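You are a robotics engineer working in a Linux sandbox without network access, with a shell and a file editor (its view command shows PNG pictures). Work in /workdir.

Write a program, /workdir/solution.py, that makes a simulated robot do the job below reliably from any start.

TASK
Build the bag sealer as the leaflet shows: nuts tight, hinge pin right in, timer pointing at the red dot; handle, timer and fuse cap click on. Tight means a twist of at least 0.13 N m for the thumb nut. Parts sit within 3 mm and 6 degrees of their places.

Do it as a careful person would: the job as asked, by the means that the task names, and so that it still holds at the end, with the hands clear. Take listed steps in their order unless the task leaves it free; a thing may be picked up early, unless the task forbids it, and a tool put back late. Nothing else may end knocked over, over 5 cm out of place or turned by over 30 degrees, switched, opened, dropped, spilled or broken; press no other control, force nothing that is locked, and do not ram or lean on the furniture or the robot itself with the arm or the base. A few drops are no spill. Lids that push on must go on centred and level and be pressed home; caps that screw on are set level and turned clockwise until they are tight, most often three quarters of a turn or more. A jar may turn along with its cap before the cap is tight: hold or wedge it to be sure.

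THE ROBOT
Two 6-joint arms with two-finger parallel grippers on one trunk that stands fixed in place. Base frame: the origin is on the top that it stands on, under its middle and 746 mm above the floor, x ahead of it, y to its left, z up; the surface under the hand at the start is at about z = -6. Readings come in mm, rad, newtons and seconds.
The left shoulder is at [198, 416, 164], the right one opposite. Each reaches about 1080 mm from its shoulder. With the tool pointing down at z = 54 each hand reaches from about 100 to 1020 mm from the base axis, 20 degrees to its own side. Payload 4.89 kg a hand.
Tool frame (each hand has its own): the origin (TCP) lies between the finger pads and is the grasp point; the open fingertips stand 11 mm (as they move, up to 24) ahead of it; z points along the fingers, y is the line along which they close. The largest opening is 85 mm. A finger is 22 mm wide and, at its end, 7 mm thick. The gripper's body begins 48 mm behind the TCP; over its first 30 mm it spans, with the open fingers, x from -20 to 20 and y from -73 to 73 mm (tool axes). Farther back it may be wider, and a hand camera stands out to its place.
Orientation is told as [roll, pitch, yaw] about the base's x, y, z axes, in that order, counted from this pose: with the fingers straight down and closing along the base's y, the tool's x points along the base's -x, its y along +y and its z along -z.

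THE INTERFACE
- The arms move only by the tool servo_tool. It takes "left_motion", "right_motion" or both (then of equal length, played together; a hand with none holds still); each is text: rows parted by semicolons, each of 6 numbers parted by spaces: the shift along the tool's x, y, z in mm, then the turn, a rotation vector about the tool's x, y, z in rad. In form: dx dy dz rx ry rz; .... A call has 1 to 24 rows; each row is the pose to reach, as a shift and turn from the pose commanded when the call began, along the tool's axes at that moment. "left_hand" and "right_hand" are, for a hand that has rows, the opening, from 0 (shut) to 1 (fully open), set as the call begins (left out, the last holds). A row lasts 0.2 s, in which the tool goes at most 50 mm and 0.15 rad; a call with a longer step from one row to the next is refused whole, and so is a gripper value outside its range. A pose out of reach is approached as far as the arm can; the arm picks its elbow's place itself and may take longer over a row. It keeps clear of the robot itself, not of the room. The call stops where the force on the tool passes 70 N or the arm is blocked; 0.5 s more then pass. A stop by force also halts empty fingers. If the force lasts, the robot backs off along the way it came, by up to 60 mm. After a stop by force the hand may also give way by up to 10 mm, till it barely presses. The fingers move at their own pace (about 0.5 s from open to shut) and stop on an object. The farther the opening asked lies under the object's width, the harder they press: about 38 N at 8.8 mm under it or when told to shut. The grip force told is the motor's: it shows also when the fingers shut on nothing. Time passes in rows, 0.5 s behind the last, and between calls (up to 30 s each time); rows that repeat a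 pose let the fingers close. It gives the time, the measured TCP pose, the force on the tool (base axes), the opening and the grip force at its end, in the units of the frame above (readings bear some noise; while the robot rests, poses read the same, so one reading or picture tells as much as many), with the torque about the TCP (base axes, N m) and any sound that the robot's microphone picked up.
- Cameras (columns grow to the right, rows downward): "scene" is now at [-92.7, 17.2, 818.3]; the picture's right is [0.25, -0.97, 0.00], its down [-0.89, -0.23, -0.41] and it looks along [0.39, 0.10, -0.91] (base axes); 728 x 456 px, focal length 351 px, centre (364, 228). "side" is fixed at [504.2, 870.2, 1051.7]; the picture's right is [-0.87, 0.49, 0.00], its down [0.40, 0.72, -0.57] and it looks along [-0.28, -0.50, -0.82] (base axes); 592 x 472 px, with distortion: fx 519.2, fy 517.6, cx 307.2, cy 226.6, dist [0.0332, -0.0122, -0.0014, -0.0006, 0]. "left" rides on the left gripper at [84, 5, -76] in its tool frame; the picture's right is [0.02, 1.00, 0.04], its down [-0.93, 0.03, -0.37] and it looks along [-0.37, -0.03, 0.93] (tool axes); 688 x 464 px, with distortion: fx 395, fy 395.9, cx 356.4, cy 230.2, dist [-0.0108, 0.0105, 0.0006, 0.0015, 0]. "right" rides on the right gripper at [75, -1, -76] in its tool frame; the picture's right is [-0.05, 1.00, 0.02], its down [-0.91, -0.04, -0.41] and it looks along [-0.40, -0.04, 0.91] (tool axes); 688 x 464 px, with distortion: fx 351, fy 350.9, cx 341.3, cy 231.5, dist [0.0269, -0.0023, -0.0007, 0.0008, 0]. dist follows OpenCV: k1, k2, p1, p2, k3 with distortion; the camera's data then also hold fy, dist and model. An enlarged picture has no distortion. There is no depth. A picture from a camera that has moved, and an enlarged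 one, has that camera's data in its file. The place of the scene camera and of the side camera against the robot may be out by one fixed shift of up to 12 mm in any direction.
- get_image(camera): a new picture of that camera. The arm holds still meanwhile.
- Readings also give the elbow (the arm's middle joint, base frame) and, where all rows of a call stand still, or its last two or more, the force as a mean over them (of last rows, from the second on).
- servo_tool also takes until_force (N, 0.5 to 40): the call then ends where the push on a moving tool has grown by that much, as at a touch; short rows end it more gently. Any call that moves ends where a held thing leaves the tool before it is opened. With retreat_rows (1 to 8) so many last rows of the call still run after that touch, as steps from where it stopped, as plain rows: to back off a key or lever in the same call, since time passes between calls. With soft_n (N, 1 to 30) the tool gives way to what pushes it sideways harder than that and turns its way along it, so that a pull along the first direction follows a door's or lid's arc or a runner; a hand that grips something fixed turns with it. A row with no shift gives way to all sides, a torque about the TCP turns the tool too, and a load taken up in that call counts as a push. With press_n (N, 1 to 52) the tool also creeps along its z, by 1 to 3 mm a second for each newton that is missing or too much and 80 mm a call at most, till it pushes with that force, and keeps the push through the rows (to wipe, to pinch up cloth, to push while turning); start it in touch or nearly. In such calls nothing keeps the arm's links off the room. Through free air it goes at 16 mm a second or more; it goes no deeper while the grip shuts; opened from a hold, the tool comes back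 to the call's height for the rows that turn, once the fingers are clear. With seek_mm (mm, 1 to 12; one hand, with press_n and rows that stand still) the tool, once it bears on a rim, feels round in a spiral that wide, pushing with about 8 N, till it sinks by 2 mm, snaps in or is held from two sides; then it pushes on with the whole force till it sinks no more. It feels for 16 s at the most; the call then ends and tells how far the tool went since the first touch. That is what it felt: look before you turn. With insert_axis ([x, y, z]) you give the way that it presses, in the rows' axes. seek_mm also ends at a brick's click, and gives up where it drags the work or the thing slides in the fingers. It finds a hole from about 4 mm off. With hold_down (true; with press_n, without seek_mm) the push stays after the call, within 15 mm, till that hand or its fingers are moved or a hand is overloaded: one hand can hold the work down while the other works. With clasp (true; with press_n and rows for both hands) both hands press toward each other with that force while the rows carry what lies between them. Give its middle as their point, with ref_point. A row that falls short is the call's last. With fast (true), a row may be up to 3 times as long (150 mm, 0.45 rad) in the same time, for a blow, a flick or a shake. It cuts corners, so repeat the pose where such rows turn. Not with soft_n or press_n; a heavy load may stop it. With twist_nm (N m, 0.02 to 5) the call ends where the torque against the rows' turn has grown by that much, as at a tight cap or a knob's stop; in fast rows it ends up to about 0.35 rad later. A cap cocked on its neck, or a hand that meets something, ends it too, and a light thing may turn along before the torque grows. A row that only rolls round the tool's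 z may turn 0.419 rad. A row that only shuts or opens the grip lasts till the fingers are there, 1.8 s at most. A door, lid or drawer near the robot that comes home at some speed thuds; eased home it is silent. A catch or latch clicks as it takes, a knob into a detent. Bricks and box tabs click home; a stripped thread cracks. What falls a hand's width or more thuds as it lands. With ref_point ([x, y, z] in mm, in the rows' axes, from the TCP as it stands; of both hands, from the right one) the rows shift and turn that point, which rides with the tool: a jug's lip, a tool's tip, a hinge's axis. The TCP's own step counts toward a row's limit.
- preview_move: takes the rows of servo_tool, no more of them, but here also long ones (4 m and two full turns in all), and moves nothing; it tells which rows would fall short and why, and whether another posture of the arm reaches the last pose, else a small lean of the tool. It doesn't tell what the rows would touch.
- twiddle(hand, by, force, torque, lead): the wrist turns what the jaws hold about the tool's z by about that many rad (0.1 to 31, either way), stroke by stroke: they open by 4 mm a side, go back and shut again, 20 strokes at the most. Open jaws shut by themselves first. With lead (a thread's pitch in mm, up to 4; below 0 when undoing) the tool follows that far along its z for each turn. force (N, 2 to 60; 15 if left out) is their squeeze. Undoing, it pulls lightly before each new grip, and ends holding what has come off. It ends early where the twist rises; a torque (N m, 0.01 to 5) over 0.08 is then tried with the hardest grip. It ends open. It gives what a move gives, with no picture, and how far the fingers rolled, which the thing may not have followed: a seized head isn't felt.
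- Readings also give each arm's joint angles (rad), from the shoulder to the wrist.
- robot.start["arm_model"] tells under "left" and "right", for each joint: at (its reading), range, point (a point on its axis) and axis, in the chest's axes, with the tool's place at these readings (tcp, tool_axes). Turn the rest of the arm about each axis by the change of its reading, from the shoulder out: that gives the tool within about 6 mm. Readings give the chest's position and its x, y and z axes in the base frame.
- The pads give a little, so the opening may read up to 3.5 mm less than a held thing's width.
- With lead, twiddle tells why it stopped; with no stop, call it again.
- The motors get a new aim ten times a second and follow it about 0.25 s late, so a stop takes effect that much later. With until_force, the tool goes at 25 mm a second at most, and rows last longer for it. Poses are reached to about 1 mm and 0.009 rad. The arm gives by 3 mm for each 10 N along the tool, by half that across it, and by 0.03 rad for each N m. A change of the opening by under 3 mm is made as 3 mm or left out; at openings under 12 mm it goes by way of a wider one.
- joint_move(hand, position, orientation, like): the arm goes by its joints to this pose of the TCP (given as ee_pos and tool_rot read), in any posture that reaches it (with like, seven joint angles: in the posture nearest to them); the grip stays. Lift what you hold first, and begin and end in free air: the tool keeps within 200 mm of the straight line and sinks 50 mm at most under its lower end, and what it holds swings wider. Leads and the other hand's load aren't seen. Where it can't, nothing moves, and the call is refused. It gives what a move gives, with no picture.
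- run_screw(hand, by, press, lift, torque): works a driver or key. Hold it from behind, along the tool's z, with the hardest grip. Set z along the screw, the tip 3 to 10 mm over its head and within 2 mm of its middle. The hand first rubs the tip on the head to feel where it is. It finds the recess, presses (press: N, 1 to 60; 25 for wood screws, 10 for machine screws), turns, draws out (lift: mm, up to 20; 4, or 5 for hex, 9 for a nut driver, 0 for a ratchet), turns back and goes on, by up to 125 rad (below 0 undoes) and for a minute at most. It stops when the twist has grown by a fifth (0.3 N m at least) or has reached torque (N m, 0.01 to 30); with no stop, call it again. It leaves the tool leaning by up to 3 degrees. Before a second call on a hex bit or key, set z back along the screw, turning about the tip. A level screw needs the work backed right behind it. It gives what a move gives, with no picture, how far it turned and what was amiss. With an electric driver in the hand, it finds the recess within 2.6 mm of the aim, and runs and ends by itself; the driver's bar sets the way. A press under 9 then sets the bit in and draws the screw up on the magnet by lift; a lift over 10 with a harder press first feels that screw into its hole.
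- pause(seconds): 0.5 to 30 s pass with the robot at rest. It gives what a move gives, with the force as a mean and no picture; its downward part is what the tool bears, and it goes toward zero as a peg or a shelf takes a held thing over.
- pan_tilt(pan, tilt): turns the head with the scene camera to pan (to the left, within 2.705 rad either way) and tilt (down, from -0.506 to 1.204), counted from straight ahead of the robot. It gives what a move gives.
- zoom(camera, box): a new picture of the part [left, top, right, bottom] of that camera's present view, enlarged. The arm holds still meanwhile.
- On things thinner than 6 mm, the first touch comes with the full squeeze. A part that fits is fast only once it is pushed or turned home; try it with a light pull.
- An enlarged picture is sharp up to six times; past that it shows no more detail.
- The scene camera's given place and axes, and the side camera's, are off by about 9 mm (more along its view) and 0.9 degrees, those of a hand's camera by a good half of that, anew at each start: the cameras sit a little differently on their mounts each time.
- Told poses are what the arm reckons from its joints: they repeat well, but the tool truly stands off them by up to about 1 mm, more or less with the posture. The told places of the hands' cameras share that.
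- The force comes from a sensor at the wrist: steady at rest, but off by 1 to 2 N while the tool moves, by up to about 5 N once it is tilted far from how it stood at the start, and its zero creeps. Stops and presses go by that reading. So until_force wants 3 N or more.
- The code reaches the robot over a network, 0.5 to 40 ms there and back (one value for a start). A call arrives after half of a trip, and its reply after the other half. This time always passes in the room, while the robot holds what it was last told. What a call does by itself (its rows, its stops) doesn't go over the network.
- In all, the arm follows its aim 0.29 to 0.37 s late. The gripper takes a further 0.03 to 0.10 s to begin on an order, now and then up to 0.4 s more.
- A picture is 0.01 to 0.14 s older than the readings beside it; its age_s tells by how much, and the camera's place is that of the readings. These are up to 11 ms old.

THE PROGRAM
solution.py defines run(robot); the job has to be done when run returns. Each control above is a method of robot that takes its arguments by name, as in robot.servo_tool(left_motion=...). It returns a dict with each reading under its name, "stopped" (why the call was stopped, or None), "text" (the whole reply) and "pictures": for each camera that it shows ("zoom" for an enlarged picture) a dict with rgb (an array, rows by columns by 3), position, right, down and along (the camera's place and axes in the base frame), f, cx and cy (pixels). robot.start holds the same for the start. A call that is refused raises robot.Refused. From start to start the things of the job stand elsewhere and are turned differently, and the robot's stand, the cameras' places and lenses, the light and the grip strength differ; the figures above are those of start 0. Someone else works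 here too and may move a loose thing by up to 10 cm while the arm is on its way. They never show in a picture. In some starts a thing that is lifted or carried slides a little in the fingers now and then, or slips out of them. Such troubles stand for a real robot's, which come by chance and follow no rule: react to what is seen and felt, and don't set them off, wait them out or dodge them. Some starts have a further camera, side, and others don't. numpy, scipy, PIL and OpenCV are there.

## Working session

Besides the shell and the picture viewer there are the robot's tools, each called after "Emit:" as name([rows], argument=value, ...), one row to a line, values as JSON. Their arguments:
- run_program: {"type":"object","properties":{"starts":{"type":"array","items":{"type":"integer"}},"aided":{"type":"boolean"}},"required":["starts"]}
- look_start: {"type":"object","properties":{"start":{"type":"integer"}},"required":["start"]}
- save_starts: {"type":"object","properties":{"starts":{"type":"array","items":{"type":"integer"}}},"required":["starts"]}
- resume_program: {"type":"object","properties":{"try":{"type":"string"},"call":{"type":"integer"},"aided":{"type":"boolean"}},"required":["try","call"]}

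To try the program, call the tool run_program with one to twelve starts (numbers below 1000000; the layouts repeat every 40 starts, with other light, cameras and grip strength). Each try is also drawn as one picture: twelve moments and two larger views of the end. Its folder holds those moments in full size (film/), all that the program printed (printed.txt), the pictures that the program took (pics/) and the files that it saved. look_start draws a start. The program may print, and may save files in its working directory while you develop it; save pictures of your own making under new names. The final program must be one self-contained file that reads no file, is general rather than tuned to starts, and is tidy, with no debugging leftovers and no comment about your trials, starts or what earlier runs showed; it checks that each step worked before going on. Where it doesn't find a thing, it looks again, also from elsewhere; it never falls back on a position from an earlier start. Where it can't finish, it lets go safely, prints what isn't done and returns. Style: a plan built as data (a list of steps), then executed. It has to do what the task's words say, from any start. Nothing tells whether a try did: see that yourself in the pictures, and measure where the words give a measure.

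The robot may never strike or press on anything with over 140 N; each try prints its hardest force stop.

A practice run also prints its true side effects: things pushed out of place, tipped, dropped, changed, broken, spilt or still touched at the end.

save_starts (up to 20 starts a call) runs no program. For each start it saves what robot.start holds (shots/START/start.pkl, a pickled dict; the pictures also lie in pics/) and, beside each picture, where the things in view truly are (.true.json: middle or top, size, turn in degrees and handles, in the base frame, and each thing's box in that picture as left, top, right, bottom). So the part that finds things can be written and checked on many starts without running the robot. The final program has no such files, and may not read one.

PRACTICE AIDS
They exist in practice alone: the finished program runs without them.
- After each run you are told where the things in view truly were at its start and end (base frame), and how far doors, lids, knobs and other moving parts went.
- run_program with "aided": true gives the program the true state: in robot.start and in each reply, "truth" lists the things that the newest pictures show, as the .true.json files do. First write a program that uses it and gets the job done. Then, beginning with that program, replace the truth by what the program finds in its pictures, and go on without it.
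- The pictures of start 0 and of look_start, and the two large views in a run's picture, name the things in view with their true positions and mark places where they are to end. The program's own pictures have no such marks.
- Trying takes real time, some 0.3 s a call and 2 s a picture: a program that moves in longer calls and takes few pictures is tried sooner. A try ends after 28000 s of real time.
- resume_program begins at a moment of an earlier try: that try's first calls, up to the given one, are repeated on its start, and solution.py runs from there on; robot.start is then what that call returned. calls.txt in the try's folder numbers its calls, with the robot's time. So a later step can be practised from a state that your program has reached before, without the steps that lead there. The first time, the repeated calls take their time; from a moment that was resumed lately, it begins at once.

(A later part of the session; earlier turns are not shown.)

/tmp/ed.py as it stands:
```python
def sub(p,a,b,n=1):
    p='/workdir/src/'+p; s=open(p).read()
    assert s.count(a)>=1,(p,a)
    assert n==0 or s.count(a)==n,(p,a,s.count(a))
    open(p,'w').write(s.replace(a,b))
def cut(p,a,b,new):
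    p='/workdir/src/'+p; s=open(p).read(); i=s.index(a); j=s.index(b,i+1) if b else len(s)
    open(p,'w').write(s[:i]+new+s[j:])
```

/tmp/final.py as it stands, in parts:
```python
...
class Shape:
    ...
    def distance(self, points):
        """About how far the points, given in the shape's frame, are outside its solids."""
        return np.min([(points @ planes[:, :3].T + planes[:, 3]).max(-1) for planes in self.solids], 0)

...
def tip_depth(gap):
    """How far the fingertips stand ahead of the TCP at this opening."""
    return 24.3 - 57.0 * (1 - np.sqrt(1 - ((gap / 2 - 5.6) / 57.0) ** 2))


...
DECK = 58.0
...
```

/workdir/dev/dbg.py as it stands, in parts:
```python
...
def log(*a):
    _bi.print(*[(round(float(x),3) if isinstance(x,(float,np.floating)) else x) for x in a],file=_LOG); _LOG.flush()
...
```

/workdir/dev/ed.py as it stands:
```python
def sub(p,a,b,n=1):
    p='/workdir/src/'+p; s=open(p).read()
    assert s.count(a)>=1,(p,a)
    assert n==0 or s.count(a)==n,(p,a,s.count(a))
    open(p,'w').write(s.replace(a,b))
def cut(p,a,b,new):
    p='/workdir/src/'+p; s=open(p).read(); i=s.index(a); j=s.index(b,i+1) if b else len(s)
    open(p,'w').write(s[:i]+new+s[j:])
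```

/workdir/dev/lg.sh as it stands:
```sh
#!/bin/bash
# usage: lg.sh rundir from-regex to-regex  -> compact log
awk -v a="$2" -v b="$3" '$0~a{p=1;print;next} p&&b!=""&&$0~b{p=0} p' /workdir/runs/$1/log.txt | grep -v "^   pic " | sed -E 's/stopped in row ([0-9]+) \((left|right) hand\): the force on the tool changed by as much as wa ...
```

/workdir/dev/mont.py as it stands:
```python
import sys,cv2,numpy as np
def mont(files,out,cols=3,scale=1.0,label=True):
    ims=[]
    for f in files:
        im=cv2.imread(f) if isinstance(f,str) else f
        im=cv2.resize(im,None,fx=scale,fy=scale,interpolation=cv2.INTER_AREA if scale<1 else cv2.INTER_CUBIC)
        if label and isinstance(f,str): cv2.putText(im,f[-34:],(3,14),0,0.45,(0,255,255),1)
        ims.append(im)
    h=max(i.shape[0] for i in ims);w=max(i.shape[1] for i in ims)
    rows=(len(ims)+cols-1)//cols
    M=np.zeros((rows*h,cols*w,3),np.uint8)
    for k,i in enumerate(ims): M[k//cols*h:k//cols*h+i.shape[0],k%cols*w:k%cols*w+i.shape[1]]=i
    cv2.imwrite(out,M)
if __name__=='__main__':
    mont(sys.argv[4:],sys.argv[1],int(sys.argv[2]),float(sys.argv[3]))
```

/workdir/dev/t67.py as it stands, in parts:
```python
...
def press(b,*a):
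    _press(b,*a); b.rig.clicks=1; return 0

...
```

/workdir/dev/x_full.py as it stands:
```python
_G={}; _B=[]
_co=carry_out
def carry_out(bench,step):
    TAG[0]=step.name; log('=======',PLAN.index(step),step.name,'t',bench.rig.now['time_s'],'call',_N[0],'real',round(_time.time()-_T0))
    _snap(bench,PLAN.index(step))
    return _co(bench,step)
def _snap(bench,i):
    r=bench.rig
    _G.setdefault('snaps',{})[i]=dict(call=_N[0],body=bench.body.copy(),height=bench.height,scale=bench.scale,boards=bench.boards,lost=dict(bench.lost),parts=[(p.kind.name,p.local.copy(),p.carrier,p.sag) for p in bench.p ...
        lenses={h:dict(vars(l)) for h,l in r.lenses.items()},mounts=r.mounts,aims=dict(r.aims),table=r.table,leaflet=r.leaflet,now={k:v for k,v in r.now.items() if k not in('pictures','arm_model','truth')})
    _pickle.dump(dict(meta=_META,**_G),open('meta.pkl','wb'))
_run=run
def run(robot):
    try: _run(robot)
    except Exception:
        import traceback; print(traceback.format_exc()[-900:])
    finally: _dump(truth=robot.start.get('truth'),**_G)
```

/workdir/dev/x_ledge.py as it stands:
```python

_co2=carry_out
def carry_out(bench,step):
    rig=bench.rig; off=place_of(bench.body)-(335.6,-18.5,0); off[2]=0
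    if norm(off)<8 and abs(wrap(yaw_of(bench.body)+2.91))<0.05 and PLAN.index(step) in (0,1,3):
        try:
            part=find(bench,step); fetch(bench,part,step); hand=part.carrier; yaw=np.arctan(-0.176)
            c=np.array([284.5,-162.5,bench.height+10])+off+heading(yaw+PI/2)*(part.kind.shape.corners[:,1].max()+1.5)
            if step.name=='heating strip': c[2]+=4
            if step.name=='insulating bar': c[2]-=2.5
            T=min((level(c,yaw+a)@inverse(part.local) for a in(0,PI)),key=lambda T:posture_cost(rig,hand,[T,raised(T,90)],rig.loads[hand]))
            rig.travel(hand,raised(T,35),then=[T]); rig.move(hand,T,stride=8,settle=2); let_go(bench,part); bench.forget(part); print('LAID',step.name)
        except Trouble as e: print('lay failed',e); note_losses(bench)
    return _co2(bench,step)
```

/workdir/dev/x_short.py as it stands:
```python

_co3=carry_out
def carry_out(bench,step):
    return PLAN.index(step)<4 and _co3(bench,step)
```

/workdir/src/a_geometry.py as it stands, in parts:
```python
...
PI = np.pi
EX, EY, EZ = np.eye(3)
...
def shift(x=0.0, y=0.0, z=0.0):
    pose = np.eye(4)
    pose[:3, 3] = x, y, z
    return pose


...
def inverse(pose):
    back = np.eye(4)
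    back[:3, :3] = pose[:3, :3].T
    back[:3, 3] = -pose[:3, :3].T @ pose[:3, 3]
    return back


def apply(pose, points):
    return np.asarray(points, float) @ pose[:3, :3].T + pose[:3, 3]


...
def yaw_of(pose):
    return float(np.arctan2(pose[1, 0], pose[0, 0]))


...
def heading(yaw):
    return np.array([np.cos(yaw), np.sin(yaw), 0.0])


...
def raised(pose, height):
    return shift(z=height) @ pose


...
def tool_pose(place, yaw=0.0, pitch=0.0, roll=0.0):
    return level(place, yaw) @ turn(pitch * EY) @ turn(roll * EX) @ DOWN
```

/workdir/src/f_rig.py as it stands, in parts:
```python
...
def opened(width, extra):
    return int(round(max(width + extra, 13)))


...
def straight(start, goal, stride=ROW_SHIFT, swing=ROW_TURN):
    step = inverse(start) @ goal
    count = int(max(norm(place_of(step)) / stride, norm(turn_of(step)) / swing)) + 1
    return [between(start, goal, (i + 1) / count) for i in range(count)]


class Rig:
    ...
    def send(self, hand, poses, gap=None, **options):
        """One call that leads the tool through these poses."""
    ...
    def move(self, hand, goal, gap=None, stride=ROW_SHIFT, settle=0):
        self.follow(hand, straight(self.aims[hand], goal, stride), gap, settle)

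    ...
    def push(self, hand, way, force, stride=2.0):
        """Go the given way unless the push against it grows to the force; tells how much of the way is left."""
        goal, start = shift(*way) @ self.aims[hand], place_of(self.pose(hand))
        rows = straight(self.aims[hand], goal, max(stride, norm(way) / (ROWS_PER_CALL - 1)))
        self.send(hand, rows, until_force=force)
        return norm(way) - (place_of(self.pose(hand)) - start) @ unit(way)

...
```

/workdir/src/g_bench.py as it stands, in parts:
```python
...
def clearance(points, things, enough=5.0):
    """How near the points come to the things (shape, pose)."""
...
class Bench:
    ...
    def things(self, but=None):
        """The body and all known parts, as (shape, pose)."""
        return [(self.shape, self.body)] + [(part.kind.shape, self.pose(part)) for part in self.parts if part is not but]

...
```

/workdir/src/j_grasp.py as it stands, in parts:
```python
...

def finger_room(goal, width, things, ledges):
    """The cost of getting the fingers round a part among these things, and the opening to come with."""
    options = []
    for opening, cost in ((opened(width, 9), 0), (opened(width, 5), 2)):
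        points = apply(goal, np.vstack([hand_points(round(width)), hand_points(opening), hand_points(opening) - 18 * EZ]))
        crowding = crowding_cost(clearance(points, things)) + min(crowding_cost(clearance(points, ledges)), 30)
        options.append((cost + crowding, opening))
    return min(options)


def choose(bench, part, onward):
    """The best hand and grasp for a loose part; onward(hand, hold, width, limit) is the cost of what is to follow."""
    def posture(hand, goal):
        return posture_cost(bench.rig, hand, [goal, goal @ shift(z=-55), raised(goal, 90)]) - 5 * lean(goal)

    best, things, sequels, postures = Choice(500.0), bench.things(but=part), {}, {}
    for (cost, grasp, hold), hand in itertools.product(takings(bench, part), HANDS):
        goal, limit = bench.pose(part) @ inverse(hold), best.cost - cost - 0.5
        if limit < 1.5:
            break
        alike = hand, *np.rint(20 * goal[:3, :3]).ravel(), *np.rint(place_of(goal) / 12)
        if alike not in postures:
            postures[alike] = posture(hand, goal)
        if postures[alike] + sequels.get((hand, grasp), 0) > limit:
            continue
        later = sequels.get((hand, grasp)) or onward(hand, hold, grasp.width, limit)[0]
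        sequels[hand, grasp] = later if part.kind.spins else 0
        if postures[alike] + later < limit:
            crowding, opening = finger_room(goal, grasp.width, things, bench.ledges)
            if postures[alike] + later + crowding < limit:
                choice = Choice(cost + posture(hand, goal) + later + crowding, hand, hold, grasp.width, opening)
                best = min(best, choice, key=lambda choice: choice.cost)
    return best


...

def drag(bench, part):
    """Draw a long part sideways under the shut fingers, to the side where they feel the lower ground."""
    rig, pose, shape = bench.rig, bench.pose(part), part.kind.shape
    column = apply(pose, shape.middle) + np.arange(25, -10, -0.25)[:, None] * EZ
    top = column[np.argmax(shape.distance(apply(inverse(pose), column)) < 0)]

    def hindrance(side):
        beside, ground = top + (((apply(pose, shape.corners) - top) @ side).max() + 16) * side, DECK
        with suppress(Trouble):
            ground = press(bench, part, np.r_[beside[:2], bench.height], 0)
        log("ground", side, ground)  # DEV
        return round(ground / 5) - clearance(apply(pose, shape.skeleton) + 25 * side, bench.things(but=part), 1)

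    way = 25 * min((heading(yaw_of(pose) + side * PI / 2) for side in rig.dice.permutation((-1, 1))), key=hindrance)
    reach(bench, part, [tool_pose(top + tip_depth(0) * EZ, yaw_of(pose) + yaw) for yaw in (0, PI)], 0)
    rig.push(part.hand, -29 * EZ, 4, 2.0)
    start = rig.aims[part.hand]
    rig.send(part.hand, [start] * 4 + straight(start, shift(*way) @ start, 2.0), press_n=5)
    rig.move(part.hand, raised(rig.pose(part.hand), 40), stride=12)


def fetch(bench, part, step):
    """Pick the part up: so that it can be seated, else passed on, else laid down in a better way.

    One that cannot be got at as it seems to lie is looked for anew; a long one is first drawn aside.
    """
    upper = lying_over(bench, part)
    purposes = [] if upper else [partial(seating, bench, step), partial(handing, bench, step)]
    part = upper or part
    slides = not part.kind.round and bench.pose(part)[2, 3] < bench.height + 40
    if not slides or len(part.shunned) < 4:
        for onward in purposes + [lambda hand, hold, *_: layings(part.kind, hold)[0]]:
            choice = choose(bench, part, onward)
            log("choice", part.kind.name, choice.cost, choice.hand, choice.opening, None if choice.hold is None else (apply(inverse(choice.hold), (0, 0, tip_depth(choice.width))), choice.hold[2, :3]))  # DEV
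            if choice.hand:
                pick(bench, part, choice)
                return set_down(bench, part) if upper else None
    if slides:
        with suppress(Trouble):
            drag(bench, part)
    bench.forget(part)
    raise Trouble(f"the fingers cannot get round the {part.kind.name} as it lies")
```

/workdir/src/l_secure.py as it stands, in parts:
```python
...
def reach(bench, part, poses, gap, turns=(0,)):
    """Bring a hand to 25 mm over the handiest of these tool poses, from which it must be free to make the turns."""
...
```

Emit:
run_program(starts=[596,636,676,716])

```text
start 596: the program ran to its end; ended at 1086 s after 737 calls; force stops 0; side effects: none; picture: runs/034_start596/film.png
truly, at the start (base frame, mm): sealer body middle [335.0, -19.0, 45.0], turned -167.0 degrees; insulating bar middle [280.0, -201.0, 19.0], turned 168.0 degrees; heating strip middle [369.0, 223.0, 16.0], turned 179.0 degrees; non-stick cover middle [291.0, -267.0, 16.0], turned -10.0 degrees; clamp strip middle [370.0, 303.0, 16.0], turned -4.0 degrees; clamp strip middle [372.0, 258.0, 16.0], turned 174.0 degrees; ceramic fuse middle [364.0, 334.0, 21.0], turned 31.0 degrees; pressure arm middle [288.0, -406.0, 18.0], turned -13.0 degrees; hinge pin middle [500.0, 330.0, 12.0], turned -92.0 degrees; thumb nut middle [210.0, 395.0, 3.0], turned -132.0 degrees; thumb nut middle [297.0, 386.0, 11.0], turned -132.0 degrees; thumb nut middle [327.0, 358.0, 11.0], turned 164.0 degrees; thumb nut middle [362.0, 450.0, 3.0], turned 23.0 degrees; fuse cap middle [435.0, 395.0, 17.0], turned 40.0 degrees; timer knob middle [249.0, 424.0, 14.0], turned -77.0 degrees; arm handle middle [501.0, 199.0, 21.0], turned -53.0 degrees
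truly, at the end (base frame, mm): sealer body middle [335.0, -19.0, 45.0], turned -167.0 degrees; insulating bar middle [362.0, -32.0, 50.0], turned -167.0 degrees; heating strip middle [291.0, -143.0, 0.0], turned 170.0 degrees; non-stick cover middle [291.0, -267.0, 16.0], turned -10.0 degrees; clamp strip middle [370.0, 303.0, 16.0], turned -4.0 degrees; clamp strip middle [372.0, 258.0, 16.0], turned 174.0 degrees; ceramic fuse middle [364.0, 334.0, 21.0], turned 31.0 degrees; pressure arm middle [288.0, -406.0, 18.0], turned -13.0 degrees; hinge pin middle [500.0, 330.0, 12.0], turned -92.0 degrees; thumb nut middle [210.0, 395.0, 3.0], turned -132.0 degrees; thumb nut middle [297.0, 386.0, 11.0], turned -132.0 degrees; thumb nut middle [327.0, 358.0, 11.0], turned 164.0 degrees; thumb nut middle [362.0, 450.0, 3.0], turned 23.0 degrees; fuse cap middle [435.0, 395.0, 17.0], turned 40.0 degrees; timer knob middle [249.0, 424.0, 14.0], turned -77.0 degrees; arm handle middle [501.0, 199.0, 21.0], turned -53.0 degrees
LAID insulating bar
insulating bar: the fingers met something beside it
insulating bar: the fingers met something beside it
insulating bar: the fingers met something beside it
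insulating bar: the fingers met something beside it
insulating bar: the fingers cannot get round the insulating bar as it lies
LAID heating strip
heating strip: the fingers met something beside it
heating strip: the fingers met something beside it
heating strip: the fingers met something beside it
heating strip: the fingers met something beside it
heating strip: the fingers cannot get round the heating strip as it lies
heating strip: the fingers met something beside it
heating strip: the fingers met something beside it
heating strip: the fingers met something beside it
heating strip: the fingers met something beside it
heating strip: the fingers cannot get round the heating strip as it lies
heating strip: the fingers closed to 0.0 mm, not to 12.7
heating strip: the fingers closed to 0.0 mm, not to 12.7
heating strip: the fingers met something beside it
heating strip: the fingers closed to 0.0 mm, not to 12.7
heating strip: the fingers closed to 0.0 mm, not to 12.7
heating strip: the fingers met something beside it
Not done: heating strip, non-stick cover, clamp strip, clamp strip, thumb nut, thumb nut, thumb nut, thumb nut, ceramic fuse, fuse cap, timer knob, pressure arm, hinge pin, arm handle

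start 636: the program ran to its end; ended at 1104 s after 767 calls; force stops 0; side effects: none; picture: runs/034_start636/film.png
truly, at the start (base frame, mm): sealer body middle [335.0, -19.0, 45.0], turned -167.0 degrees; insulating bar middle [280.0, -201.0, 19.0], turned 168.0 degrees; heating strip middle [369.0, 223.0, 16.0], turned 179.0 degrees; non-stick cover middle [291.0, -267.0, 16.0], turned -10.0 degrees; clamp strip middle [370.0, 303.0, 16.0], turned -4.0 degrees; clamp strip middle [372.0, 258.0, 16.0], turned 174.0 degrees; pressure arm middle [288.0, -406.0, 18.0], turned -13.0 degrees; hinge pin middle [500.0, 330.0, 12.0], turned -92.0 degrees; thumb nut middle [210.0, 395.0, 3.0], turned -132.0 degrees; thumb nut middle [297.0, 386.0, 11.0], turned -132.0 degrees; thumb nut middle [327.0, 358.0, 11.0], turned 164.0 degrees; thumb nut middle [362.0, 450.0, 3.0], turned 23.0 degrees; fuse cap middle [435.0, 395.0, 17.0], turned 40.0 degrees; timer knob middle [249.0, 424.0, 14.0], turned -77.0 degrees; arm handle middle [501.0, 199.0, 21.0], turned -53.0 degrees; leaflet middle [604.0, -45.0, 130.0], turned -91.0 degrees
truly, at the end (base frame, mm): sealer body middle [335.0, -19.0, 45.0], turned -167.0 degrees; insulating bar middle [362.0, -32.0, 50.0], turned -167.0 degrees; heating strip middle [362.0, -32.0, 58.0], turned -167.0 degrees; non-stick cover middle [362.0, -33.0, 55.0], turned 13.0 degrees; clamp strip middle [370.0, 303.0, 16.0], turned -4.0 degrees; clamp strip middle [357.0, -10.0, 55.0], turned -167.0 degrees; ceramic fuse middle [364.0, 334.0, 21.0], turned 31.0 degrees; pressure arm middle [288.0, -406.0, 18.0], turned -13.0 degrees; hinge pin middle [500.0, 330.0, 12.0], turned -92.0 degrees; thumb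 nut middle [210.0, 395.0, 3.0], turned -132.0 degrees; thumb nut middle [297.0, 386.0, 11.0], turned -132.0 degrees; thumb nut middle [327.0, 358.0, 11.0], turned 164.0 degrees; thumb nut middle [362.0, 450.0, 3.0], turned 23.0 degrees; fuse cap middle [435.0, 395.0, 17.0], turned 40.0 degrees; timer knob middle [249.0, 424.0, 14.0], turned -77.0 degrees; arm handle middle [501.0, 199.0, 21.0], turned -53.0 degrees
LAID insulating bar
insulating bar: the fingers met something beside it
insulating bar: the fingers met something beside it
insulating bar: the fingers met something beside it
insulating bar: the fingers met something beside it
insulating bar: the fingers cannot get round the insulating bar as it lies
LAID heating strip
heating strip: the fingers cannot get round the heating strip as it lies
LAID clamp strip
clamp strip: the fingers met something beside it
clamp strip: the fingers met something beside it
clamp strip: the fingers met something beside it
clamp strip: the fingers met something beside it
clamp strip: the fingers cannot get round the clamp strip as it lies
Not done: clamp strip, thumb nut, thumb nut, thumb nut, thumb nut, ceramic fuse, fuse cap, timer knob, pressure arm, hinge pin, arm handle

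start 676: the program ran to its end; ended at 918 s after 637 calls; force stops 0; side effects: none; picture: runs/034_start676/film.png
truly, at the start (base frame, mm): sealer body middle [335.0, -19.0, 45.0], turned -167.0 degrees; insulating bar middle [280.0, -201.0, 19.0], turned 168.0 degrees; heating strip middle [369.0, 223.0, 16.0], turned 179.0 degrees; non-stick cover middle [291.0, -267.0, 16.0], turned -10.0 degrees; clamp strip middle [370.0, 303.0, 16.0], turned -4.0 degrees; clamp strip middle [372.0, 258.0, 16.0], turned 174.0 degrees; ceramic fuse middle [364.0, 334.0, 21.0], turned 31.0 degrees; pressure arm middle [288.0, -406.0, 18.0], turned -13.0 degrees; hinge pin middle [500.0, 330.0, 12.0], turned -92.0 degrees; thumb nut middle [210.0, 395.0, 3.0], turned -132.0 degrees; thumb nut middle [297.0, 386.0, 11.0], turned -132.0 degrees; thumb nut middle [327.0, 358.0, 11.0], turned 164.0 degrees; thumb nut middle [362.0, 450.0, 3.0], turned 23.0 degrees; fuse cap middle [435.0, 395.0, 17.0], turned 40.0 degrees; timer knob middle [249.0, 424.0, 14.0], turned -77.0 degrees; arm handle middle [501.0, 199.0, 21.0], turned -53.0 degrees
truly, at the end (base frame, mm): sealer body middle [335.0, -19.0, 45.0], turned -167.0 degrees; insulating bar middle [362.0, -32.0, 50.0], turned -167.0 degrees; heating strip middle [287.0, -155.0, 0.0], turned 170.0 degrees; non-stick cover middle [290.0, -267.0, 16.0], turned -10.0 degrees; clamp strip middle [370.0, 303.0, 16.0], turned -4.0 degrees; clamp strip middle [372.0, 258.0, 16.0], turned 174.0 degrees; ceramic fuse middle [364.0, 334.0, 21.0], turned 31.0 degrees; pressure arm middle [288.0, -406.0, 18.0], turned -13.0 degrees; hinge pin middle [500.0, 330.0, 12.0], turned -92.0 degrees; thumb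 nut middle [210.0, 395.0, 3.0], turned -132.0 degrees; thumb nut middle [297.0, 386.0, 11.0], turned -132.0 degrees; thumb nut middle [327.0, 358.0, 11.0], turned 164.0 degrees; thumb nut middle [362.0, 450.0, 3.0], turned 23.0 degrees; fuse cap middle [435.0, 395.0, 17.0], turned 40.0 degrees; timer knob middle [249.0, 424.0, 14.0], turned -77.0 degrees; arm handle middle [501.0, 199.0, 21.0], turned -53.0 degrees
LAID insulating bar
insulating bar: the fingers met something beside it
insulating bar: the fingers met something beside it
insulating bar: the fingers met something beside it
insulating bar: the fingers met something beside it
insulating bar: the fingers cannot get round the insulating bar as it lies
LAID heating strip
heating strip: the fingers met something beside it
heating strip: the fingers met something beside it
heating strip: the fingers met something beside it
heating strip: the fingers met something beside it
heating strip: the fingers cannot get round the heating strip as it lies
heating strip: the fingers met something beside it
heating strip: the fingers met something beside it
heating strip: the fingers met something beside it
heating strip: the fingers met something beside it
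heating strip: the fingers cannot get round the heating strip as it lies
heating strip: the fingers met something beside it
heating strip: the fingers met something beside it
Not done: heating strip, non-stick cover, clamp strip, clamp strip, thumb nut, thumb nut, thumb nut, thumb nut, ceramic fuse, fuse cap, timer knob, pressure arm, hinge pin, arm handle

start 716: the program ran to its end; ended at 990 s after 676 calls; force stops 0; side effects: none; picture: runs/034_start716/film.png
truly, at the start (base frame, mm): sealer body middle [335.0, -19.0, 45.0], turned -167.0 degrees; insulating bar middle [280.0, -201.0, 19.0], turned 168.0 degrees; heating strip middle [369.0, 223.0, 16.0], turned 179.0 degrees; non-stick cover middle [291.0, -267.0, 16.0], turned -10.0 degrees; clamp strip middle [370.0, 303.0, 16.0], turned -4.0 degrees; clamp strip middle [372.0, 258.0, 16.0], turned 174.0 degrees; ceramic fuse middle [364.0, 334.0, 21.0], turned 31.0 degrees; pressure arm middle [288.0, -406.0, 18.0], turned -13.0 degrees; hinge pin middle [500.0, 330.0, 12.0], turned -92.0 degrees; thumb nut middle [210.0, 395.0, 3.0], turned -132.0 degrees; thumb nut middle [297.0, 386.0, 11.0], turned -132.0 degrees; thumb nut middle [327.0, 358.0, 11.0], turned 164.0 degrees; thumb nut middle [362.0, 450.0, 3.0], turned 23.0 degrees; fuse cap middle [435.0, 395.0, 17.0], turned 40.0 degrees; timer knob middle [249.0, 424.0, 14.0], turned -77.0 degrees; arm handle middle [501.0, 199.0, 21.0], turned -53.0 degrees
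truly, at the end (base frame, mm): sealer body middle [335.0, -19.0, 45.0], turned -167.0 degrees; insulating bar middle [362.0, -32.0, 50.0], turned -167.0 degrees; heating strip middle [287.0, -156.0, 0.0], turned 170.0 degrees; non-stick cover middle [290.0, -266.0, 16.0], turned -10.0 degrees; clamp strip middle [370.0, 303.0, 16.0], turned -4.0 degrees; clamp strip middle [372.0, 258.0, 16.0], turned 174.0 degrees; ceramic fuse middle [364.0, 334.0, 21.0], turned 31.0 degrees; pressure arm middle [288.0, -406.0, 18.0], turned -13.0 degrees; hinge pin middle [500.0, 330.0, 12.0], turned -92.0 degrees; thumb nut middle [210.0, 395.0, 3.0], turned -132.0 degrees; thumb nut middle [297.0, 386.0, 11.0], turned -132.0 degrees; thumb nut middle [327.0, 358.0, 11.0], turned 164.0 degrees; thumb nut middle [362.0, 450.0, 3.0], turned 23.0 degrees; fuse cap middle [435.0, 395.0, 17.0], turned 40.0 degrees; timer knob middle [249.0, 424.0, 14.0], turned -77.0 degrees; arm handle middle [501.0, 199.0, 21.0], turned -53.0 degrees
LAID insulating bar
insulating bar: the fingers met something beside it
insulating bar: the fingers met something beside it
insulating bar: the fingers met something beside it
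insulating bar: the fingers met something beside it
insulating bar: the fingers cannot get round the insulating bar as it lies
LAID heating strip
heating strip: the fingers met something beside it
heating strip: the fingers met something beside it
heating strip: the fingers met something beside it
heating strip: the fingers met something beside it
heating strip: the fingers cannot get round the heating strip as it lies
heating strip: the fingers met something beside it
heating strip: the fingers met something beside it
heating strip: the right arm fell short of its way
heating strip: the fingers met something beside it
heating strip: the fingers cannot get round the heating strip as it lies
heating strip: the fingers met something beside it
heating strip: the fingers met something beside it
heating strip: the fingers met something beside it
Not done: heating strip, non-stick cover, clamp strip, clamp strip, thumb nut, thumb nut, thumb nut, thumb nut, ceramic fuse, fuse cap, timer knob, pressure arm, hinge pin, arm handle
```

```bash
cd /workdir; for s in 676 636; do echo == $s; W=170 dev/lg.sh 034_start$s "LAID heating" "" | grep -B16 "heating strip: the fingers cannot get round" | grep -v "PRESS" | tail -15; done; echo; W=190 dev/lg.sh 034_start596 "LAID heating" "" | grep -E "^(choice|pick fit|PRINT|EXAM|ground)"
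```

```text
== 676
#570 t=814.9 until_force=6 r n=10 p=[290.5,-134.0,21.5] r=[0.002,0.0,0.749] F=[0.9,-0.3,1.2] gap=0.0/35.3 STOP10
#571 t=815.8 r n=1 p=[290.5,-134.0,21.5] r=[0.002,0.0,0.749] F=[0.6,-0.4,0.9] gap=0.0/35.0 
#572 t=817.0 r n=3 p=[290.3,-133.9,54.3] r=[0.002,-0.003,0.756] F=[0.6,0.7,-0.6] gap=0.0/35.3 
ground [0.17 0.99 0.  ] -0.481
#573 t=819.3 hand=0.0 r n=8 p=[283.1,-178.2,46.7] r=[0.001,-0.001,0.758] F=[0.2,0.1,0.2] gap=0.0/35.7 
#574 t=820.3 r n=2 p=[283.1,-178.2,46.8] r=[0.001,-0.001,0.758] F=[0.2,0.0,0.3] gap=0.0/35.5 
#575 t=822.5 until_force=6 r n=10 p=[283.2,-177.5,29.8] r=[0.001,-0.001,0.758] F=[0.4,0.3,1.1] gap=0.0/35.5 STOP8
#576 t=823.4 r n=1 p=[283.2,-177.6,29.8] r=[0.001,-0.001,0.758] F=[0.3,0.3,1.0] gap=0.0/35.4 
#577 t=824.4 r n=2 p=[283.1,-178.7,54.1] r=[-0.003,0.003,0.747] F=[-0.1,-0.2,-0.2] gap=0.0/35.4 
ground [-0.17 -0.99  0.  ] 7.819
#578 t=827.9 hand=0.0 r n=14 p=[287.0,-156.5,47.5] r=[-0.004,0.002,-0.169] F=[0.5,0.1,0.2] gap=0.0/35.0 
#579 t=831.2 until_force=4 r n=15 p=[286.8,-156.4,24.0] r=[-0.005,0.002,-0.169] F=[0.7,0.2,1.3] gap=0.0/35.6 STOP14
#580 t=835.3 press_n=5 r n=17 p=[291.1,-131.8,21.7] r=[-0.005,0.002,-0.169] F=[0.0,-2.1,4.9] gap=0.0/35.3 
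#581 t=836.7 r n=4 p=[290.7,-132.0,58.3] r=[-0.004,0.002,-0.169] F=[0.7,0.0,-0.6] gap=0.0/34.8 
PRINT heating strip: the fingers cannot get round the heating strip as it lies
== 636
#374 t=557.5 until_force=6 r n=10 p=[290.8,-131.9,21.5] r=[-0.002,-0.001,0.748] F=[0.5,0.2,1.4] gap=0.0/30.8 STOP10
#375 t=558.3 r n=1 p=[290.8,-131.9,21.5] r=[-0.004,-0.001,0.748] F=[0.2,0.2,1.0] gap=0.0/31.1 
#376 t=559.3 r n=2 p=[291.1,-132.9,53.0] r=[0.003,0.002,0.758] F=[0.4,0.0,-0.4] gap=0.0/30.9 
ground [0.17 0.99 0.  ] 0.252
#377 t=561.5 hand=0.0 r n=8 p=[283.0,-176.8,46.4] r=[0.002,0.003,0.758] F=[0.0,0.1,1.1] gap=0.0/31.1 
#378 t=562.5 r n=2 p=[283.1,-176.8,46.5] r=[0.002,0.003,0.758] F=[-0.1,-0.1,0.8] gap=0.0/30.8 
#379 t=564.6 until_force=6 r n=10 p=[283.4,-176.6,30.0] r=[0.002,0.002,0.758] F=[0.3,0.2,1.3] gap=0.0/30.5 STOP8
#380 t=565.4 r n=1 p=[283.3,-176.7,30.0] r=[0.002,0.002,0.758] F=[0.0,0.1,1.1] gap=0.0/30.5 
#381 t=566.4 r n=2 p=[282.9,-177.3,53.3] r=[-0.004,-0.004,0.749] F=[0.2,0.3,0.0] gap=0.0/30.7 
ground [-0.17 -0.99  0.  ] 8.752
#382 t=569.8 hand=0.0 r n=14 p=[286.4,-155.0,46.2] r=[0.002,-0.005,-0.176] F=[0.6,-0.1,1.0] gap=0.0/31.1 
#383 t=573.0 until_force=4 r n=15 p=[287.1,-154.8,24.1] r=[0.002,-0.005,-0.176] F=[0.5,0.0,1.6] gap=0.0/31.0 STOP14
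#384 t=577.0 press_n=5 r n=17 p=[291.3,-130.5,21.7] r=[0.002,-0.003,-0.176] F=[-0.1,-0.7,2.4] gap=0.0/30.6 
#385 t=578.4 r n=4 p=[290.9,-130.7,60.5] r=[0.002,0.002,-0.176] F=[0.3,0.5,0.0] gap=0.0/30.5 
PRINT heating strip: the fingers cannot get round the heating strip as it lies

PRINT LAID heating strip
EXAMINED heating strip -> heating strip 0.688 0.539 1531 aside 0.684 low 0.641 up [-0.  0.  1.] sag 0.0 shown True 0.47 [0.73, 0.7]
choice heating strip 31.266 left 22 (array([-101.62,    0.  ,    1.2 ]), array([ 0.,  0., -1.]))
pick fit 0.711 0.726 0.694 786 [ 0.26 -0.8  -0.84  0.04  0.24  0.06] z -0.248 sag 0.0
PRINT heating strip: the fingers met something beside it
choice heating strip 43.267 left 22 (array([-101.62,    0.  ,    1.2 ]), array([ 0.,  0., -1.]))
pick fit 0.719 0.737 0.711 791 [-0.04 -0.02  0.04  0.01  0.06 -0.06] z -0.207 sag 0.0
PRINT heating strip: the fingers met something beside it
choice heating strip 55.043 left 22 (array([-101.62,    0.  ,    1.2 ]), array([ 0.,  0., -1.]))
pick fit 0.721 0.731 0.699 796 [ 0.22  0.05 -0.19  0.01  0.07 -0.08] z -0.393 sag 0.0
PRINT heating strip: the fingers met something beside it
choice heating strip 65.99 left 22 (array([-101.62,    0.  ,    1.2 ]), array([ 0.,  0., -1.]))
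pick fit 0.721 0.741 0.72 787 [-0.22  0.09  0.24 -0.03 -0.16  0.14] z -0.15 sag 0.0
PRINT heating strip: the fingers met something beside it
ground [0.17 0.99 0.  ] 0.456
ground [-0.17 -0.99  0.  ] 8.356
PRINT heating strip: the fingers cannot get round the heating strip as it lies
EXAMINED heating strip -> heating strip 0.711 0.654 1530 aside 0.568 low -0.004 up [-0. -0.  1.] sag 0.0 shown True 0.47 [0.73, 0.72]
choice heating strip 31.258 left 22 (array([-101.62,    0.  ,    1.2 ]), array([ 0.,  0., -1.]))
pick fit 0.721 0.731 0.71 799 [ 0.64 -0.31 -0.12  0.02  0.13 -0.05] z -0.334 sag 0.0
PRINT heating strip: the fingers met something beside it
choice heating strip 43.262 left 22 (array([-101.62,    0.  ,    1.2 ]), array([ 0.,  0., -1.]))
pick fit 0.717 0.734 0.706 788 [-0.01 -0.12  0.19  0.04  0.2  -0.04] z -0.142 sag 0.0
PRINT heating strip: the fingers met something beside it
choice heating strip 54.875 left 22 (array([-101.62,    0.  ,    1.2 ]), array([ 0.,  0., -1.]))
pick fit 0.711 0.72 0.661 796 [ 0.52 -0.01 -0.29 -0.02 -0.12  0.07] z -0.434 sag 0.0
PRINT heating strip: the fingers met something beside it
choice heating strip 65.648 left 22 (array([-101.62,    0.  ,    1.2 ]), array([ 0.,  0., -1.]))
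pick fit 0.727 0.732 0.681 796 [-0.27 -0.12 -0.5  -0.02 -0.11  0.03] z -0.933 sag 0.0
PRINT heating strip: the fingers met something beside it
ground [-0.17 -0.99  0.  ] 8.556
ground [0.17 0.99 0.  ] 0.356
PRINT heating strip: the fingers cannot get round the heating strip as it lies
EXAMINED heating strip -> heating strip 0.698 0.528 1346 aside 0.772 low 0.228 up [0. 0. 1.] sag 0.0 shown True 0.47 [0.74, 0.7]
choice heating strip 31.247 left 22 (array([-101.62,    0.  ,    1.2 ]), array([ 0.,  0., -1.]))
pick fit 0.713 0.72 0.653 804 [ 0.84 -0.59 -0.64  0.03  0.15  0.02] z -0.669 sag 0.0
PRINT heating strip: the fingers closed to 0.0 mm, not to 12.7
choice heating strip 43.26 left 22 (array([-101.62,    0.  ,    1.2 ]), array([ 0.,  0., -1.]))
pick fit 0.709 0.727 0.69 786 [-0.   -0.15  0.75  0.05  0.31 -0.07] z 0.078 sag 0.0
PRINT heating strip: the fingers closed to 0.0 mm, not to 12.7
EXAMINED heating strip -> heating strip 0.699 0.547 1376 aside 1.567 low 0.496 up [-0.  0.  1.] sag 0.0 shown True 0.47 [0.73, 0.7]
choice heating strip 31.245 left 22 (array([-101.62,    0.  ,    1.2 ]), array([ 0.,  0., -1.]))
pick fit 0.72 0.72 0.652 802 [ 0.55 -0.3  -0.51  0.04  0.25 -0.05] z -0.281 sag 0.0
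PRINT heating strip: the fingers met something beside it
choice heating strip 43.265 left 22 (array([-101.62,    0.  ,    1.2 ]), array([ 0.,  0., -1.]))
pick fit 0.721 0.737 0.724 786 [-0.21 -0.12  0.08  0.03  0.17 -0.  ] z -0.202 sag 0.0
PRINT heating strip: the fingers closed to 0.0 mm, not to 12.7
EXAMINED heating strip -> heating strip 0.696 0.533 1388 aside 1.049 low -0.135 up [0. 0. 1.] sag 0.0 shown True 0.47 [0.74, 0.69]
choice heating strip 31.25 left 22 (array([-101.62,    0.  ,    1.2 ]), array([ 0.,  0., -1.]))
pick fit 0.708 0.73 0.718 792 [ 0.26 -0.17  0.23  0.05  0.3  -0.03] z -0.099 sag 0.0
PRINT heating strip: the fingers closed to 0.0 mm, not to 12.7
choice heating strip 43.275 left 22 (array([-101.62,    0.  ,    1.2 ]), array([ 0.,  0., -1.]))
pick fit 0.731 0.732 0.69 797 [ 0.23 -0.3  -0.25  0.02  0.13 -0.25] z -0.354 sag 0.0
PRINT heating strip: the fingers met something beside it
PRINT Not done: heating strip, non-stick cover, clamp strip, clamp strip, thumb nut, thumb nut, thumb nut, thumb nut, ceramic fuse, fuse cap, timer knob, pressure arm, hinge pin, arm handle
```

```bash
cd /workdir; W=170 dev/lg.sh 034_start596 "choice heating strip 31.247" "" | grep -B6 "^PRINT heating" | grep -v "^choice"| head -50; echo ======; W=170 dev/lg.sh 034_start636 "heating strip: the fingers cannot get round" "=======" | grep -A12 -E "^choice" | head -30
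```

```text
#615 t=889.6 l n=2 p=[392.4,-158.8,29.3] r=[0.0,0.004,-0.168] F=[0.4,-0.1,0.4] gap=21.6/0.0 
#616 t=890.9 until_force=4.5 l n=2 p=[392.0,-158.7,24.3] r=[-0.001,0.004,-0.168] F=[1.2,-0.9,0.6] gap=21.6/0.1 STOP2
#617 t=892.1 until_force=3.5 l n=2 p=[392.0,-158.8,24.3] r=[-0.001,0.004,-0.168] F=[1.5,-0.5,0.8] gap=21.6/0.1 STOP2
#618 t=893.6 hand=3.66 l n=3 p=[392.0,-158.8,26.5] r=[-0.001,0.004,-0.168] F=[-0.3,1.6,5.4] gap=0.0/36.7 
#619 t=895.5 hand=13.0 l n=3 p=[392.0,-158.8,26.5] r=[-0.001,0.004,-0.168] F=[0.7,-0.1,-0.6] gap=12.8/0.1 
#620 t=896.8 l n=3 p=[392.2,-159.1,59.5] r=[-0.001,0.004,-0.168] F=[0.3,0.3,0.1] gap=12.8/0.1 
PRINT heating strip: the fingers closed to 0.0 mm, not to 12.7
--
#632 t=914.0 l n=2 p=[392.6,-159.6,29.5] r=[0.0,0.009,-0.167] F=[0.4,-0.5,0.8] gap=22.3/0.1 
#633 t=915.3 until_force=4.5 l n=2 p=[392.5,-159.7,24.5] r=[0.0,0.009,-0.167] F=[0.8,0.2,1.0] gap=22.3/0.1 STOP2
#634 t=916.7 until_force=3.5 l n=3 p=[392.5,-159.7,24.5] r=[0.0,0.009,-0.167] F=[1.0,0.2,0.9] gap=22.3/0.0 STOP3
#635 t=918.9 hand=3.66 l n=3 p=[392.7,-159.6,26.7] r=[0.0,0.009,-0.167] F=[0.4,0.6,6.7] gap=0.0/36.7 
#636 t=920.8 hand=13.0 l n=3 p=[392.7,-159.6,26.7] r=[0.002,0.009,-0.167] F=[0.8,-0.1,1.0] gap=12.8/0.1 
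#637 t=922.0 l n=3 p=[392.6,-159.5,59.7] r=[0.0,0.009,-0.167] F=[0.9,-0.4,0.1] gap=12.8/0.0 
PRINT heating strip: the fingers closed to 0.0 mm, not to 12.7
--
pick fit 0.72 0.72 0.652 802 [ 0.55 -0.3  -0.51  0.04  0.25 -0.05] z -0.281 sag 0.0
#662 t=962.2 hand=22.0 l n=2 p=[391.6,-158.6,28.8] r=[0.004,0.003,-0.178] F=[0.3,-0.1,0.3] gap=22.1/0.0 
#663 t=963.3 l n=2 p=[391.9,-158.7,28.5] r=[0.004,0.003,-0.178] F=[0.6,0.0,0.1] gap=22.1/0.1 
#664 t=964.4 l n=2 p=[392.4,-160.2,29.3] r=[0.004,0.003,-0.176] F=[0.9,-0.9,-0.2] gap=22.1/0.1 
#665 t=965.6 until_force=4.5 l n=2 p=[392.5,-160.2,24.6] r=[0.002,0.003,-0.176] F=[-0.1,-0.7,0.5] gap=22.1/0.1 STOP2
#666 t=966.7 l n=2 p=[391.6,-159.1,79.6] r=[0.002,0.002,-0.176] F=[1.4,-0.3,0.1] gap=22.1/0.0 
PRINT heating strip: the fingers met something beside it
--
#677 t=986.1 l n=2 p=[392.4,-159.6,29.4] r=[0.004,0.005,-0.175] F=[-0.3,-0.2,1.5] gap=22.1/0.0 
#678 t=987.4 until_force=4.5 l n=2 p=[392.4,-159.7,24.4] r=[0.004,0.005,-0.175] F=[1.1,0.2,0.3] gap=22.1/0.0 STOP2
#679 t=988.7 until_force=3.5 l n=3 p=[392.3,-159.7,24.4] r=[0.004,0.005,-0.175] F=[1.2,0.2,0.4] gap=22.1/0.0 STOP3
#680 t=990.2 hand=3.66 l n=3 p=[392.5,-159.9,26.5] r=[0.002,0.007,-0.173] F=[-0.1,1.5,4.9] gap=0.0/36.8 
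#681 t=992.1 hand=13.0 l n=3 p=[392.5,-159.9,26.5] r=[0.002,0.008,-0.173] F=[0.0,-0.3,-0.4] gap=12.8/0.0 
#682 t=993.4 l n=3 p=[392.2,-159.6,59.5] r=[0.002,0.007,-0.173] F=[0.6,0.1,-0.3] gap=12.8/0.1 
PRINT heating strip: the fingers closed to 0.0 mm, not to 12.7
--
#713 t=1045.6 l n=2 p=[392.6,-159.8,29.5] r=[-0.001,0.005,-0.167] F=[0.1,-0.4,0.7] gap=22.1/0.0 
#714 t=1046.9 until_force=4.5 l n=2 p=[392.5,-159.7,24.5] r=[-0.002,0.005,-0.167] F=[0.3,-0.1,0.9] gap=22.1/0.1 STOP2
#715 t=1048.3 until_force=3.5 l n=3 p=[392.5,-159.8,24.5] r=[-0.002,0.005,-0.167] F=[0.1,0.0,0.9] gap=22.1/0.1 STOP3
#716 t=1050.4 hand=3.66 l n=3 p=[392.6,-160.0,26.7] r=[-0.002,0.005,-0.167] F=[-1.1,0.5,5.5] gap=0.0/36.7 
#717 t=1052.3 hand=13.0 l n=3 p=[392.6,-160.0,26.7] r=[-0.001,0.005,-0.167] F=[-0.1,-0.9,0.0] gap=12.8/0.0 
#718 t=1053.6 l n=3 p=[392.4,-159.3,59.2] r=[-0.001,0.005,-0.167] F=[0.2,0.0,0.1] gap=12.8/0.1 
PRINT heating strip: the fingers closed to 0.0 mm, not to 12.7
--
#728 t=1069.8 l n=2 p=[392.5,-159.6,28.3] r=[0.002,0.01,-0.176] F=[0.6,-0.7,0.5] gap=21.6/0.1 
#729 t=1070.9 l n=2 p=[392.0,-160.3,29.3] r=[0.002,0.01,-0.176] F=[0.8,-0.3,0.3] gap=21.6/0.1 
#730 t=1072.0 l n=2 p=[392.2,-160.3,29.2] r=[0.002,0.01,-0.176] F=[1.3,0.5,0.2] gap=21.6/0.0 
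#731 t=1073.0 l n=2 p=[392.4,-160.2,29.0] r=[0.002,0.01,-0.176] F=[0.5,0.1,0.6] gap=21.6/0.0 
#732 t=1074.3 until_force=4.5 l n=2 p=[392.3,-160.6,24.5] r=[0.002,0.01,-0.176] F=[0.6,0.0,0.5] gap=21.6/0.1 STOP2
#733 t=1075.4 l n=2 p=[393.3,-159.4,78.6] r=[0.0,0.009,-0.169] F=[0.4,0.3,-0.1] gap=21.6/0.1 
PRINT heating strip: the fingers met something beside it
======
choice heating strip 31.439 left 22 (array([-101.69,    0.  ,    1.2 ]), array([ 0.,  0., -1.]))
#401 t=608.3 hand=60.0 l n=24 p=[475.9,608.7,214.9] r=[-0.241,0.059,1.524] F=[0.2,1.0,-0.2] gap=60.0/0.1 
#402 t=613.7 hand=60.0 l n=24 p=[410.8,-102.6,175.9] r=[-0.498,0.004,-0.178] F=[-0.1,-0.5,0.9] gap=60.0/0.0 
#403 t=615.0 hand=60.0 l n=4 p=[413.3,-102.2,106.5] r=[-0.501,0.004,-0.176] F=[-0.3,-0.6,1.1] gap=60.0/0.1 
#406 t=616.7 l n=5 p=[388.5,-158.0,77.2] r=[0.002,0.0,-0.176] F=[0.2,0.7,-0.3] gap=60.0/0.0 
pick fit 0.703 0.728 0.687 724 [-0.27 -0.51 -0.5  -0.01 -0.06  0.05] z -0.269 sag 0.0
#409 t=618.0 hand=22.0 l n=2 p=[387.8,-158.2,27.8] r=[0.002,0.002,-0.176] F=[0.8,0.0,-0.1] gap=22.0/0.0 
#410 t=619.0 l n=2 p=[387.9,-158.2,28.1] r=[0.002,0.0,-0.176] F=[0.9,-0.1,-0.1] gap=22.0/0.0 
#411 t=620.0 l n=2 p=[387.9,-158.1,28.0] r=[0.002,0.0,-0.176] F=[0.5,-0.6,-0.4] gap=22.0/0.1 
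#412 t=621.0 l n=2 p=[388.3,-158.0,27.9] r=[0.002,0.002,-0.173] F=[0.5,0.1,-0.3] gap=22.0/0.1 
#413 t=622.0 until_force=4.5 l n=2 p=[388.0,-158.2,21.6] r=[0.002,0.0,-0.175] F=[0.5,0.8,0.4] gap=22.0/0.2 
#414 t=623.2 until_force=3.5 l n=2 p=[388.1,-158.0,21.1] r=[0.002,0.002,-0.175] F=[0.5,0.7,-0.2] gap=21.7/0.1 STOP2
#415 t=624.6 hand=3.66 l n=3 p=[388.1,-158.0,21.2] r=[0.002,0.002,-0.175] F=[-0.1,-0.2,0.5] gap=12.9/31.2 
```

```bash
cd /workdir; grep -n "def tip_depth" -B3 -A22 src/*.py; cat dev/pc.py; grep -l "heating strip: it has slipped" runs/*/printed.txt | while read f; do echo $f; grep -c "heating strip" $f; tail -1 $f | cut -c1-60; done
```

```text
src/c_views.py-1-# ---------------------------------------------------------------- pictures
src/c_views.py-2-
src/c_views.py:3:def tip_depth(gap):
src/c_views.py-4-    """How far the fingertips stand ahead of the TCP at this opening."""
src/c_views.py-5-    return 24.3 - 57.0 * (1 - np.sqrt(1 - ((gap / 2 - 5.6) / 57.0) ** 2))
src/c_views.py-6-
src/c_views.py-7-
src/c_views.py-8-def finger_boxes(gap):
src/c_views.py-9-    """The ranges in the tool's x, y and z that the fingers fill at this opening."""
src/c_views.py-10-    tip = tip_depth(gap)
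src/c_views.py-11-    return [np.array([(-half, half), sorted((side * (gap / 2 + inner), side * (gap / 2 + outer))), (tip - top, tip - low)])
src/c_views.py-12-            for side in (-1, 1)
src/c_views.py-13-            for half, inner, outer, top, low in ((11, 0, 7.2, 38, 0), (8, 6, 14, 38, 9), (20, 1, 32, 75, 38))]
src/c_views.py-14-
src/c_views.py-15-
src/c_views.py-16-def finger_shape(gap, margin):
src/c_views.py-17-    shape = Shape()
src/c_views.py-18-    for box in finger_boxes(gap):
src/c_views.py-19-        shape.solid(list(itertools.product(*box + (-margin, margin))))
src/c_views.py-20-    return shape
src/c_views.py-21-
src/c_views.py-22-
src/c_views.py-23-def behind_ball(rays, lengths, centre, radius):
src/c_views.py-24-    along = rays @ centre
src/c_views.py-25-    return (along > -radius) & (along < lengths + radius) & (centre @ centre - along ** 2 < radius ** 2)
# usage: pc.py run cols scale call...   -> /tmp/m.png
import sys,glob,os,cv2
sys.path.insert(0,'/workdir/dev')
from mont import mont
def pics(run):
    d='/workdir/runs/'+run
    fs=sorted([f for f in glob.glob(d+'/pics/*.png') if not os.path.basename(f).startswith('000_')],key=lambda f:int(os.path.basename(f).split('_')[0]))
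    cs=[int(l.split()[0]) for l in open(d+'/calls.txt') if l.split()[3] in('zoom','get_image')]
    if len(fs)!=len(cs): print('mismatch',len(fs),len(cs))
    return dict(zip(cs,fs))
if __name__=='__main__':
    P=pics(sys.argv[1]); ims=[]
    for c in sys.argv[4:]:
        c=str(min(k for k in P if k>=int(c))); im=cv2.imread(P[int(c)]); cv2.putText(im,c,(5,30),0,1,(0,255,255),2); ims.append(im)
    mont(ims,'/tmp/m.png',int(sys.argv[2]),float(sys.argv[3]))
runs/015_start207/printed.txt
1
The bag sealer is built.
runs/015_start217/printed.txt
1
The bag sealer is built.
runs/015_start239/printed.txt
2
Not done: fuse cap, timer knob, pressure arm, hinge pin, arm
runs/021_start429/printed.txt
1
The bag sealer is built.
runs/029_start536/printed.txt
1
The bag sealer is built.
```

```bash
cd /workdir/dev; python3 - <<'E'
from ed import *
cut('j_grasp.py','def drag(bench, part):','def fetch(bench, part, step):','''def drag(bench, part, spot):
    """Draw this spot of a long part sideways under the shut fingers, to the side where they feel the lower ground."""
    rig, pose, shape = bench.rig, bench.pose(part), part.kind.shape
    column = apply(pose, spot) + np.arange(25, -10, -0.25)[:, None] * EZ
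    top = column[np.argmax(shape.distance(apply(inverse(pose), column)) < 0)]

    def hindrance(side):
        beside, ground = top + (((apply(pose, shape.corners) - top) @ side).max() + 16) * side, DECK
        with suppress(Trouble):
            ground = press(bench, part, np.r_[beside[:2], bench.height], 0)
        log("ground", side, ground)  # DEV
        return round(ground / 5) - clearance(apply(pose, shape.skeleton) + 25 * side, bench.things(but=part), 1)

    side = min((heading(yaw_of(pose) + angle) for angle in rig.dice.permutation((-PI / 2, PI / 2))), key=hindrance)
    reach(bench, part, [tool_pose(top + 3 * side + tip_depth(0) * EZ, yaw_of(pose) + yaw) for yaw in (0, PI)], 0)
    rig.push(part.hand, -29 * EZ, 4, 2.0)
    start = rig.aims[part.hand]
    rig.send(part.hand, [start] * 4 + straight(start, shift(*25 * side) @ start, 2.0), press_n=5)
    rig.move(part.hand, raised(rig.pose(part.hand), 40), stride=12)


''')
sub('j_grasp.py','''    if slides:
        with suppress(Trouble):
            drag(bench, part)
''','''    if slides:
        for spot in part.kind.foci if part.kind.name == "heating strip" else [part.kind.shape.middle]:
            with suppress(Trouble):
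                drag(bench, part, spot)
''')
sub('j_grasp.py','''def finger_room(goal, width, things, ledges):
    """The cost of getting the fingers round a part among these things, and the opening to come with."""
    options = []
    for opening, cost in ((opened(width, 9), 0), (opened(width, 5), 2)):''','''def finger_room(goal, width, things, ledges, failures):
    """The cost of getting the fingers round a part among these things, and the opening, which changes after a failure."""
    options = []
    for opening, cost in ((opened(width, 9), 3 * (failures % 2)), (opened(width, 5), 2)):''')
sub('j_grasp.py','finger_room(goal, grasp.width, things, bench.ledges)','finger_room(goal, grasp.width, things, bench.ledges, len(part.shunned))')
E
grep -n finger_room ../src/*.py; ./mk.sh x_full.py x_ledge.py x_short.py
```

```text
../src/j_grasp.py:127:def finger_room(goal, width, things, ledges, failures):
../src/j_grasp.py:155:            crowding, opening = finger_room(goal, grasp.width, things, bench.ledges, len(part.shunned))
```

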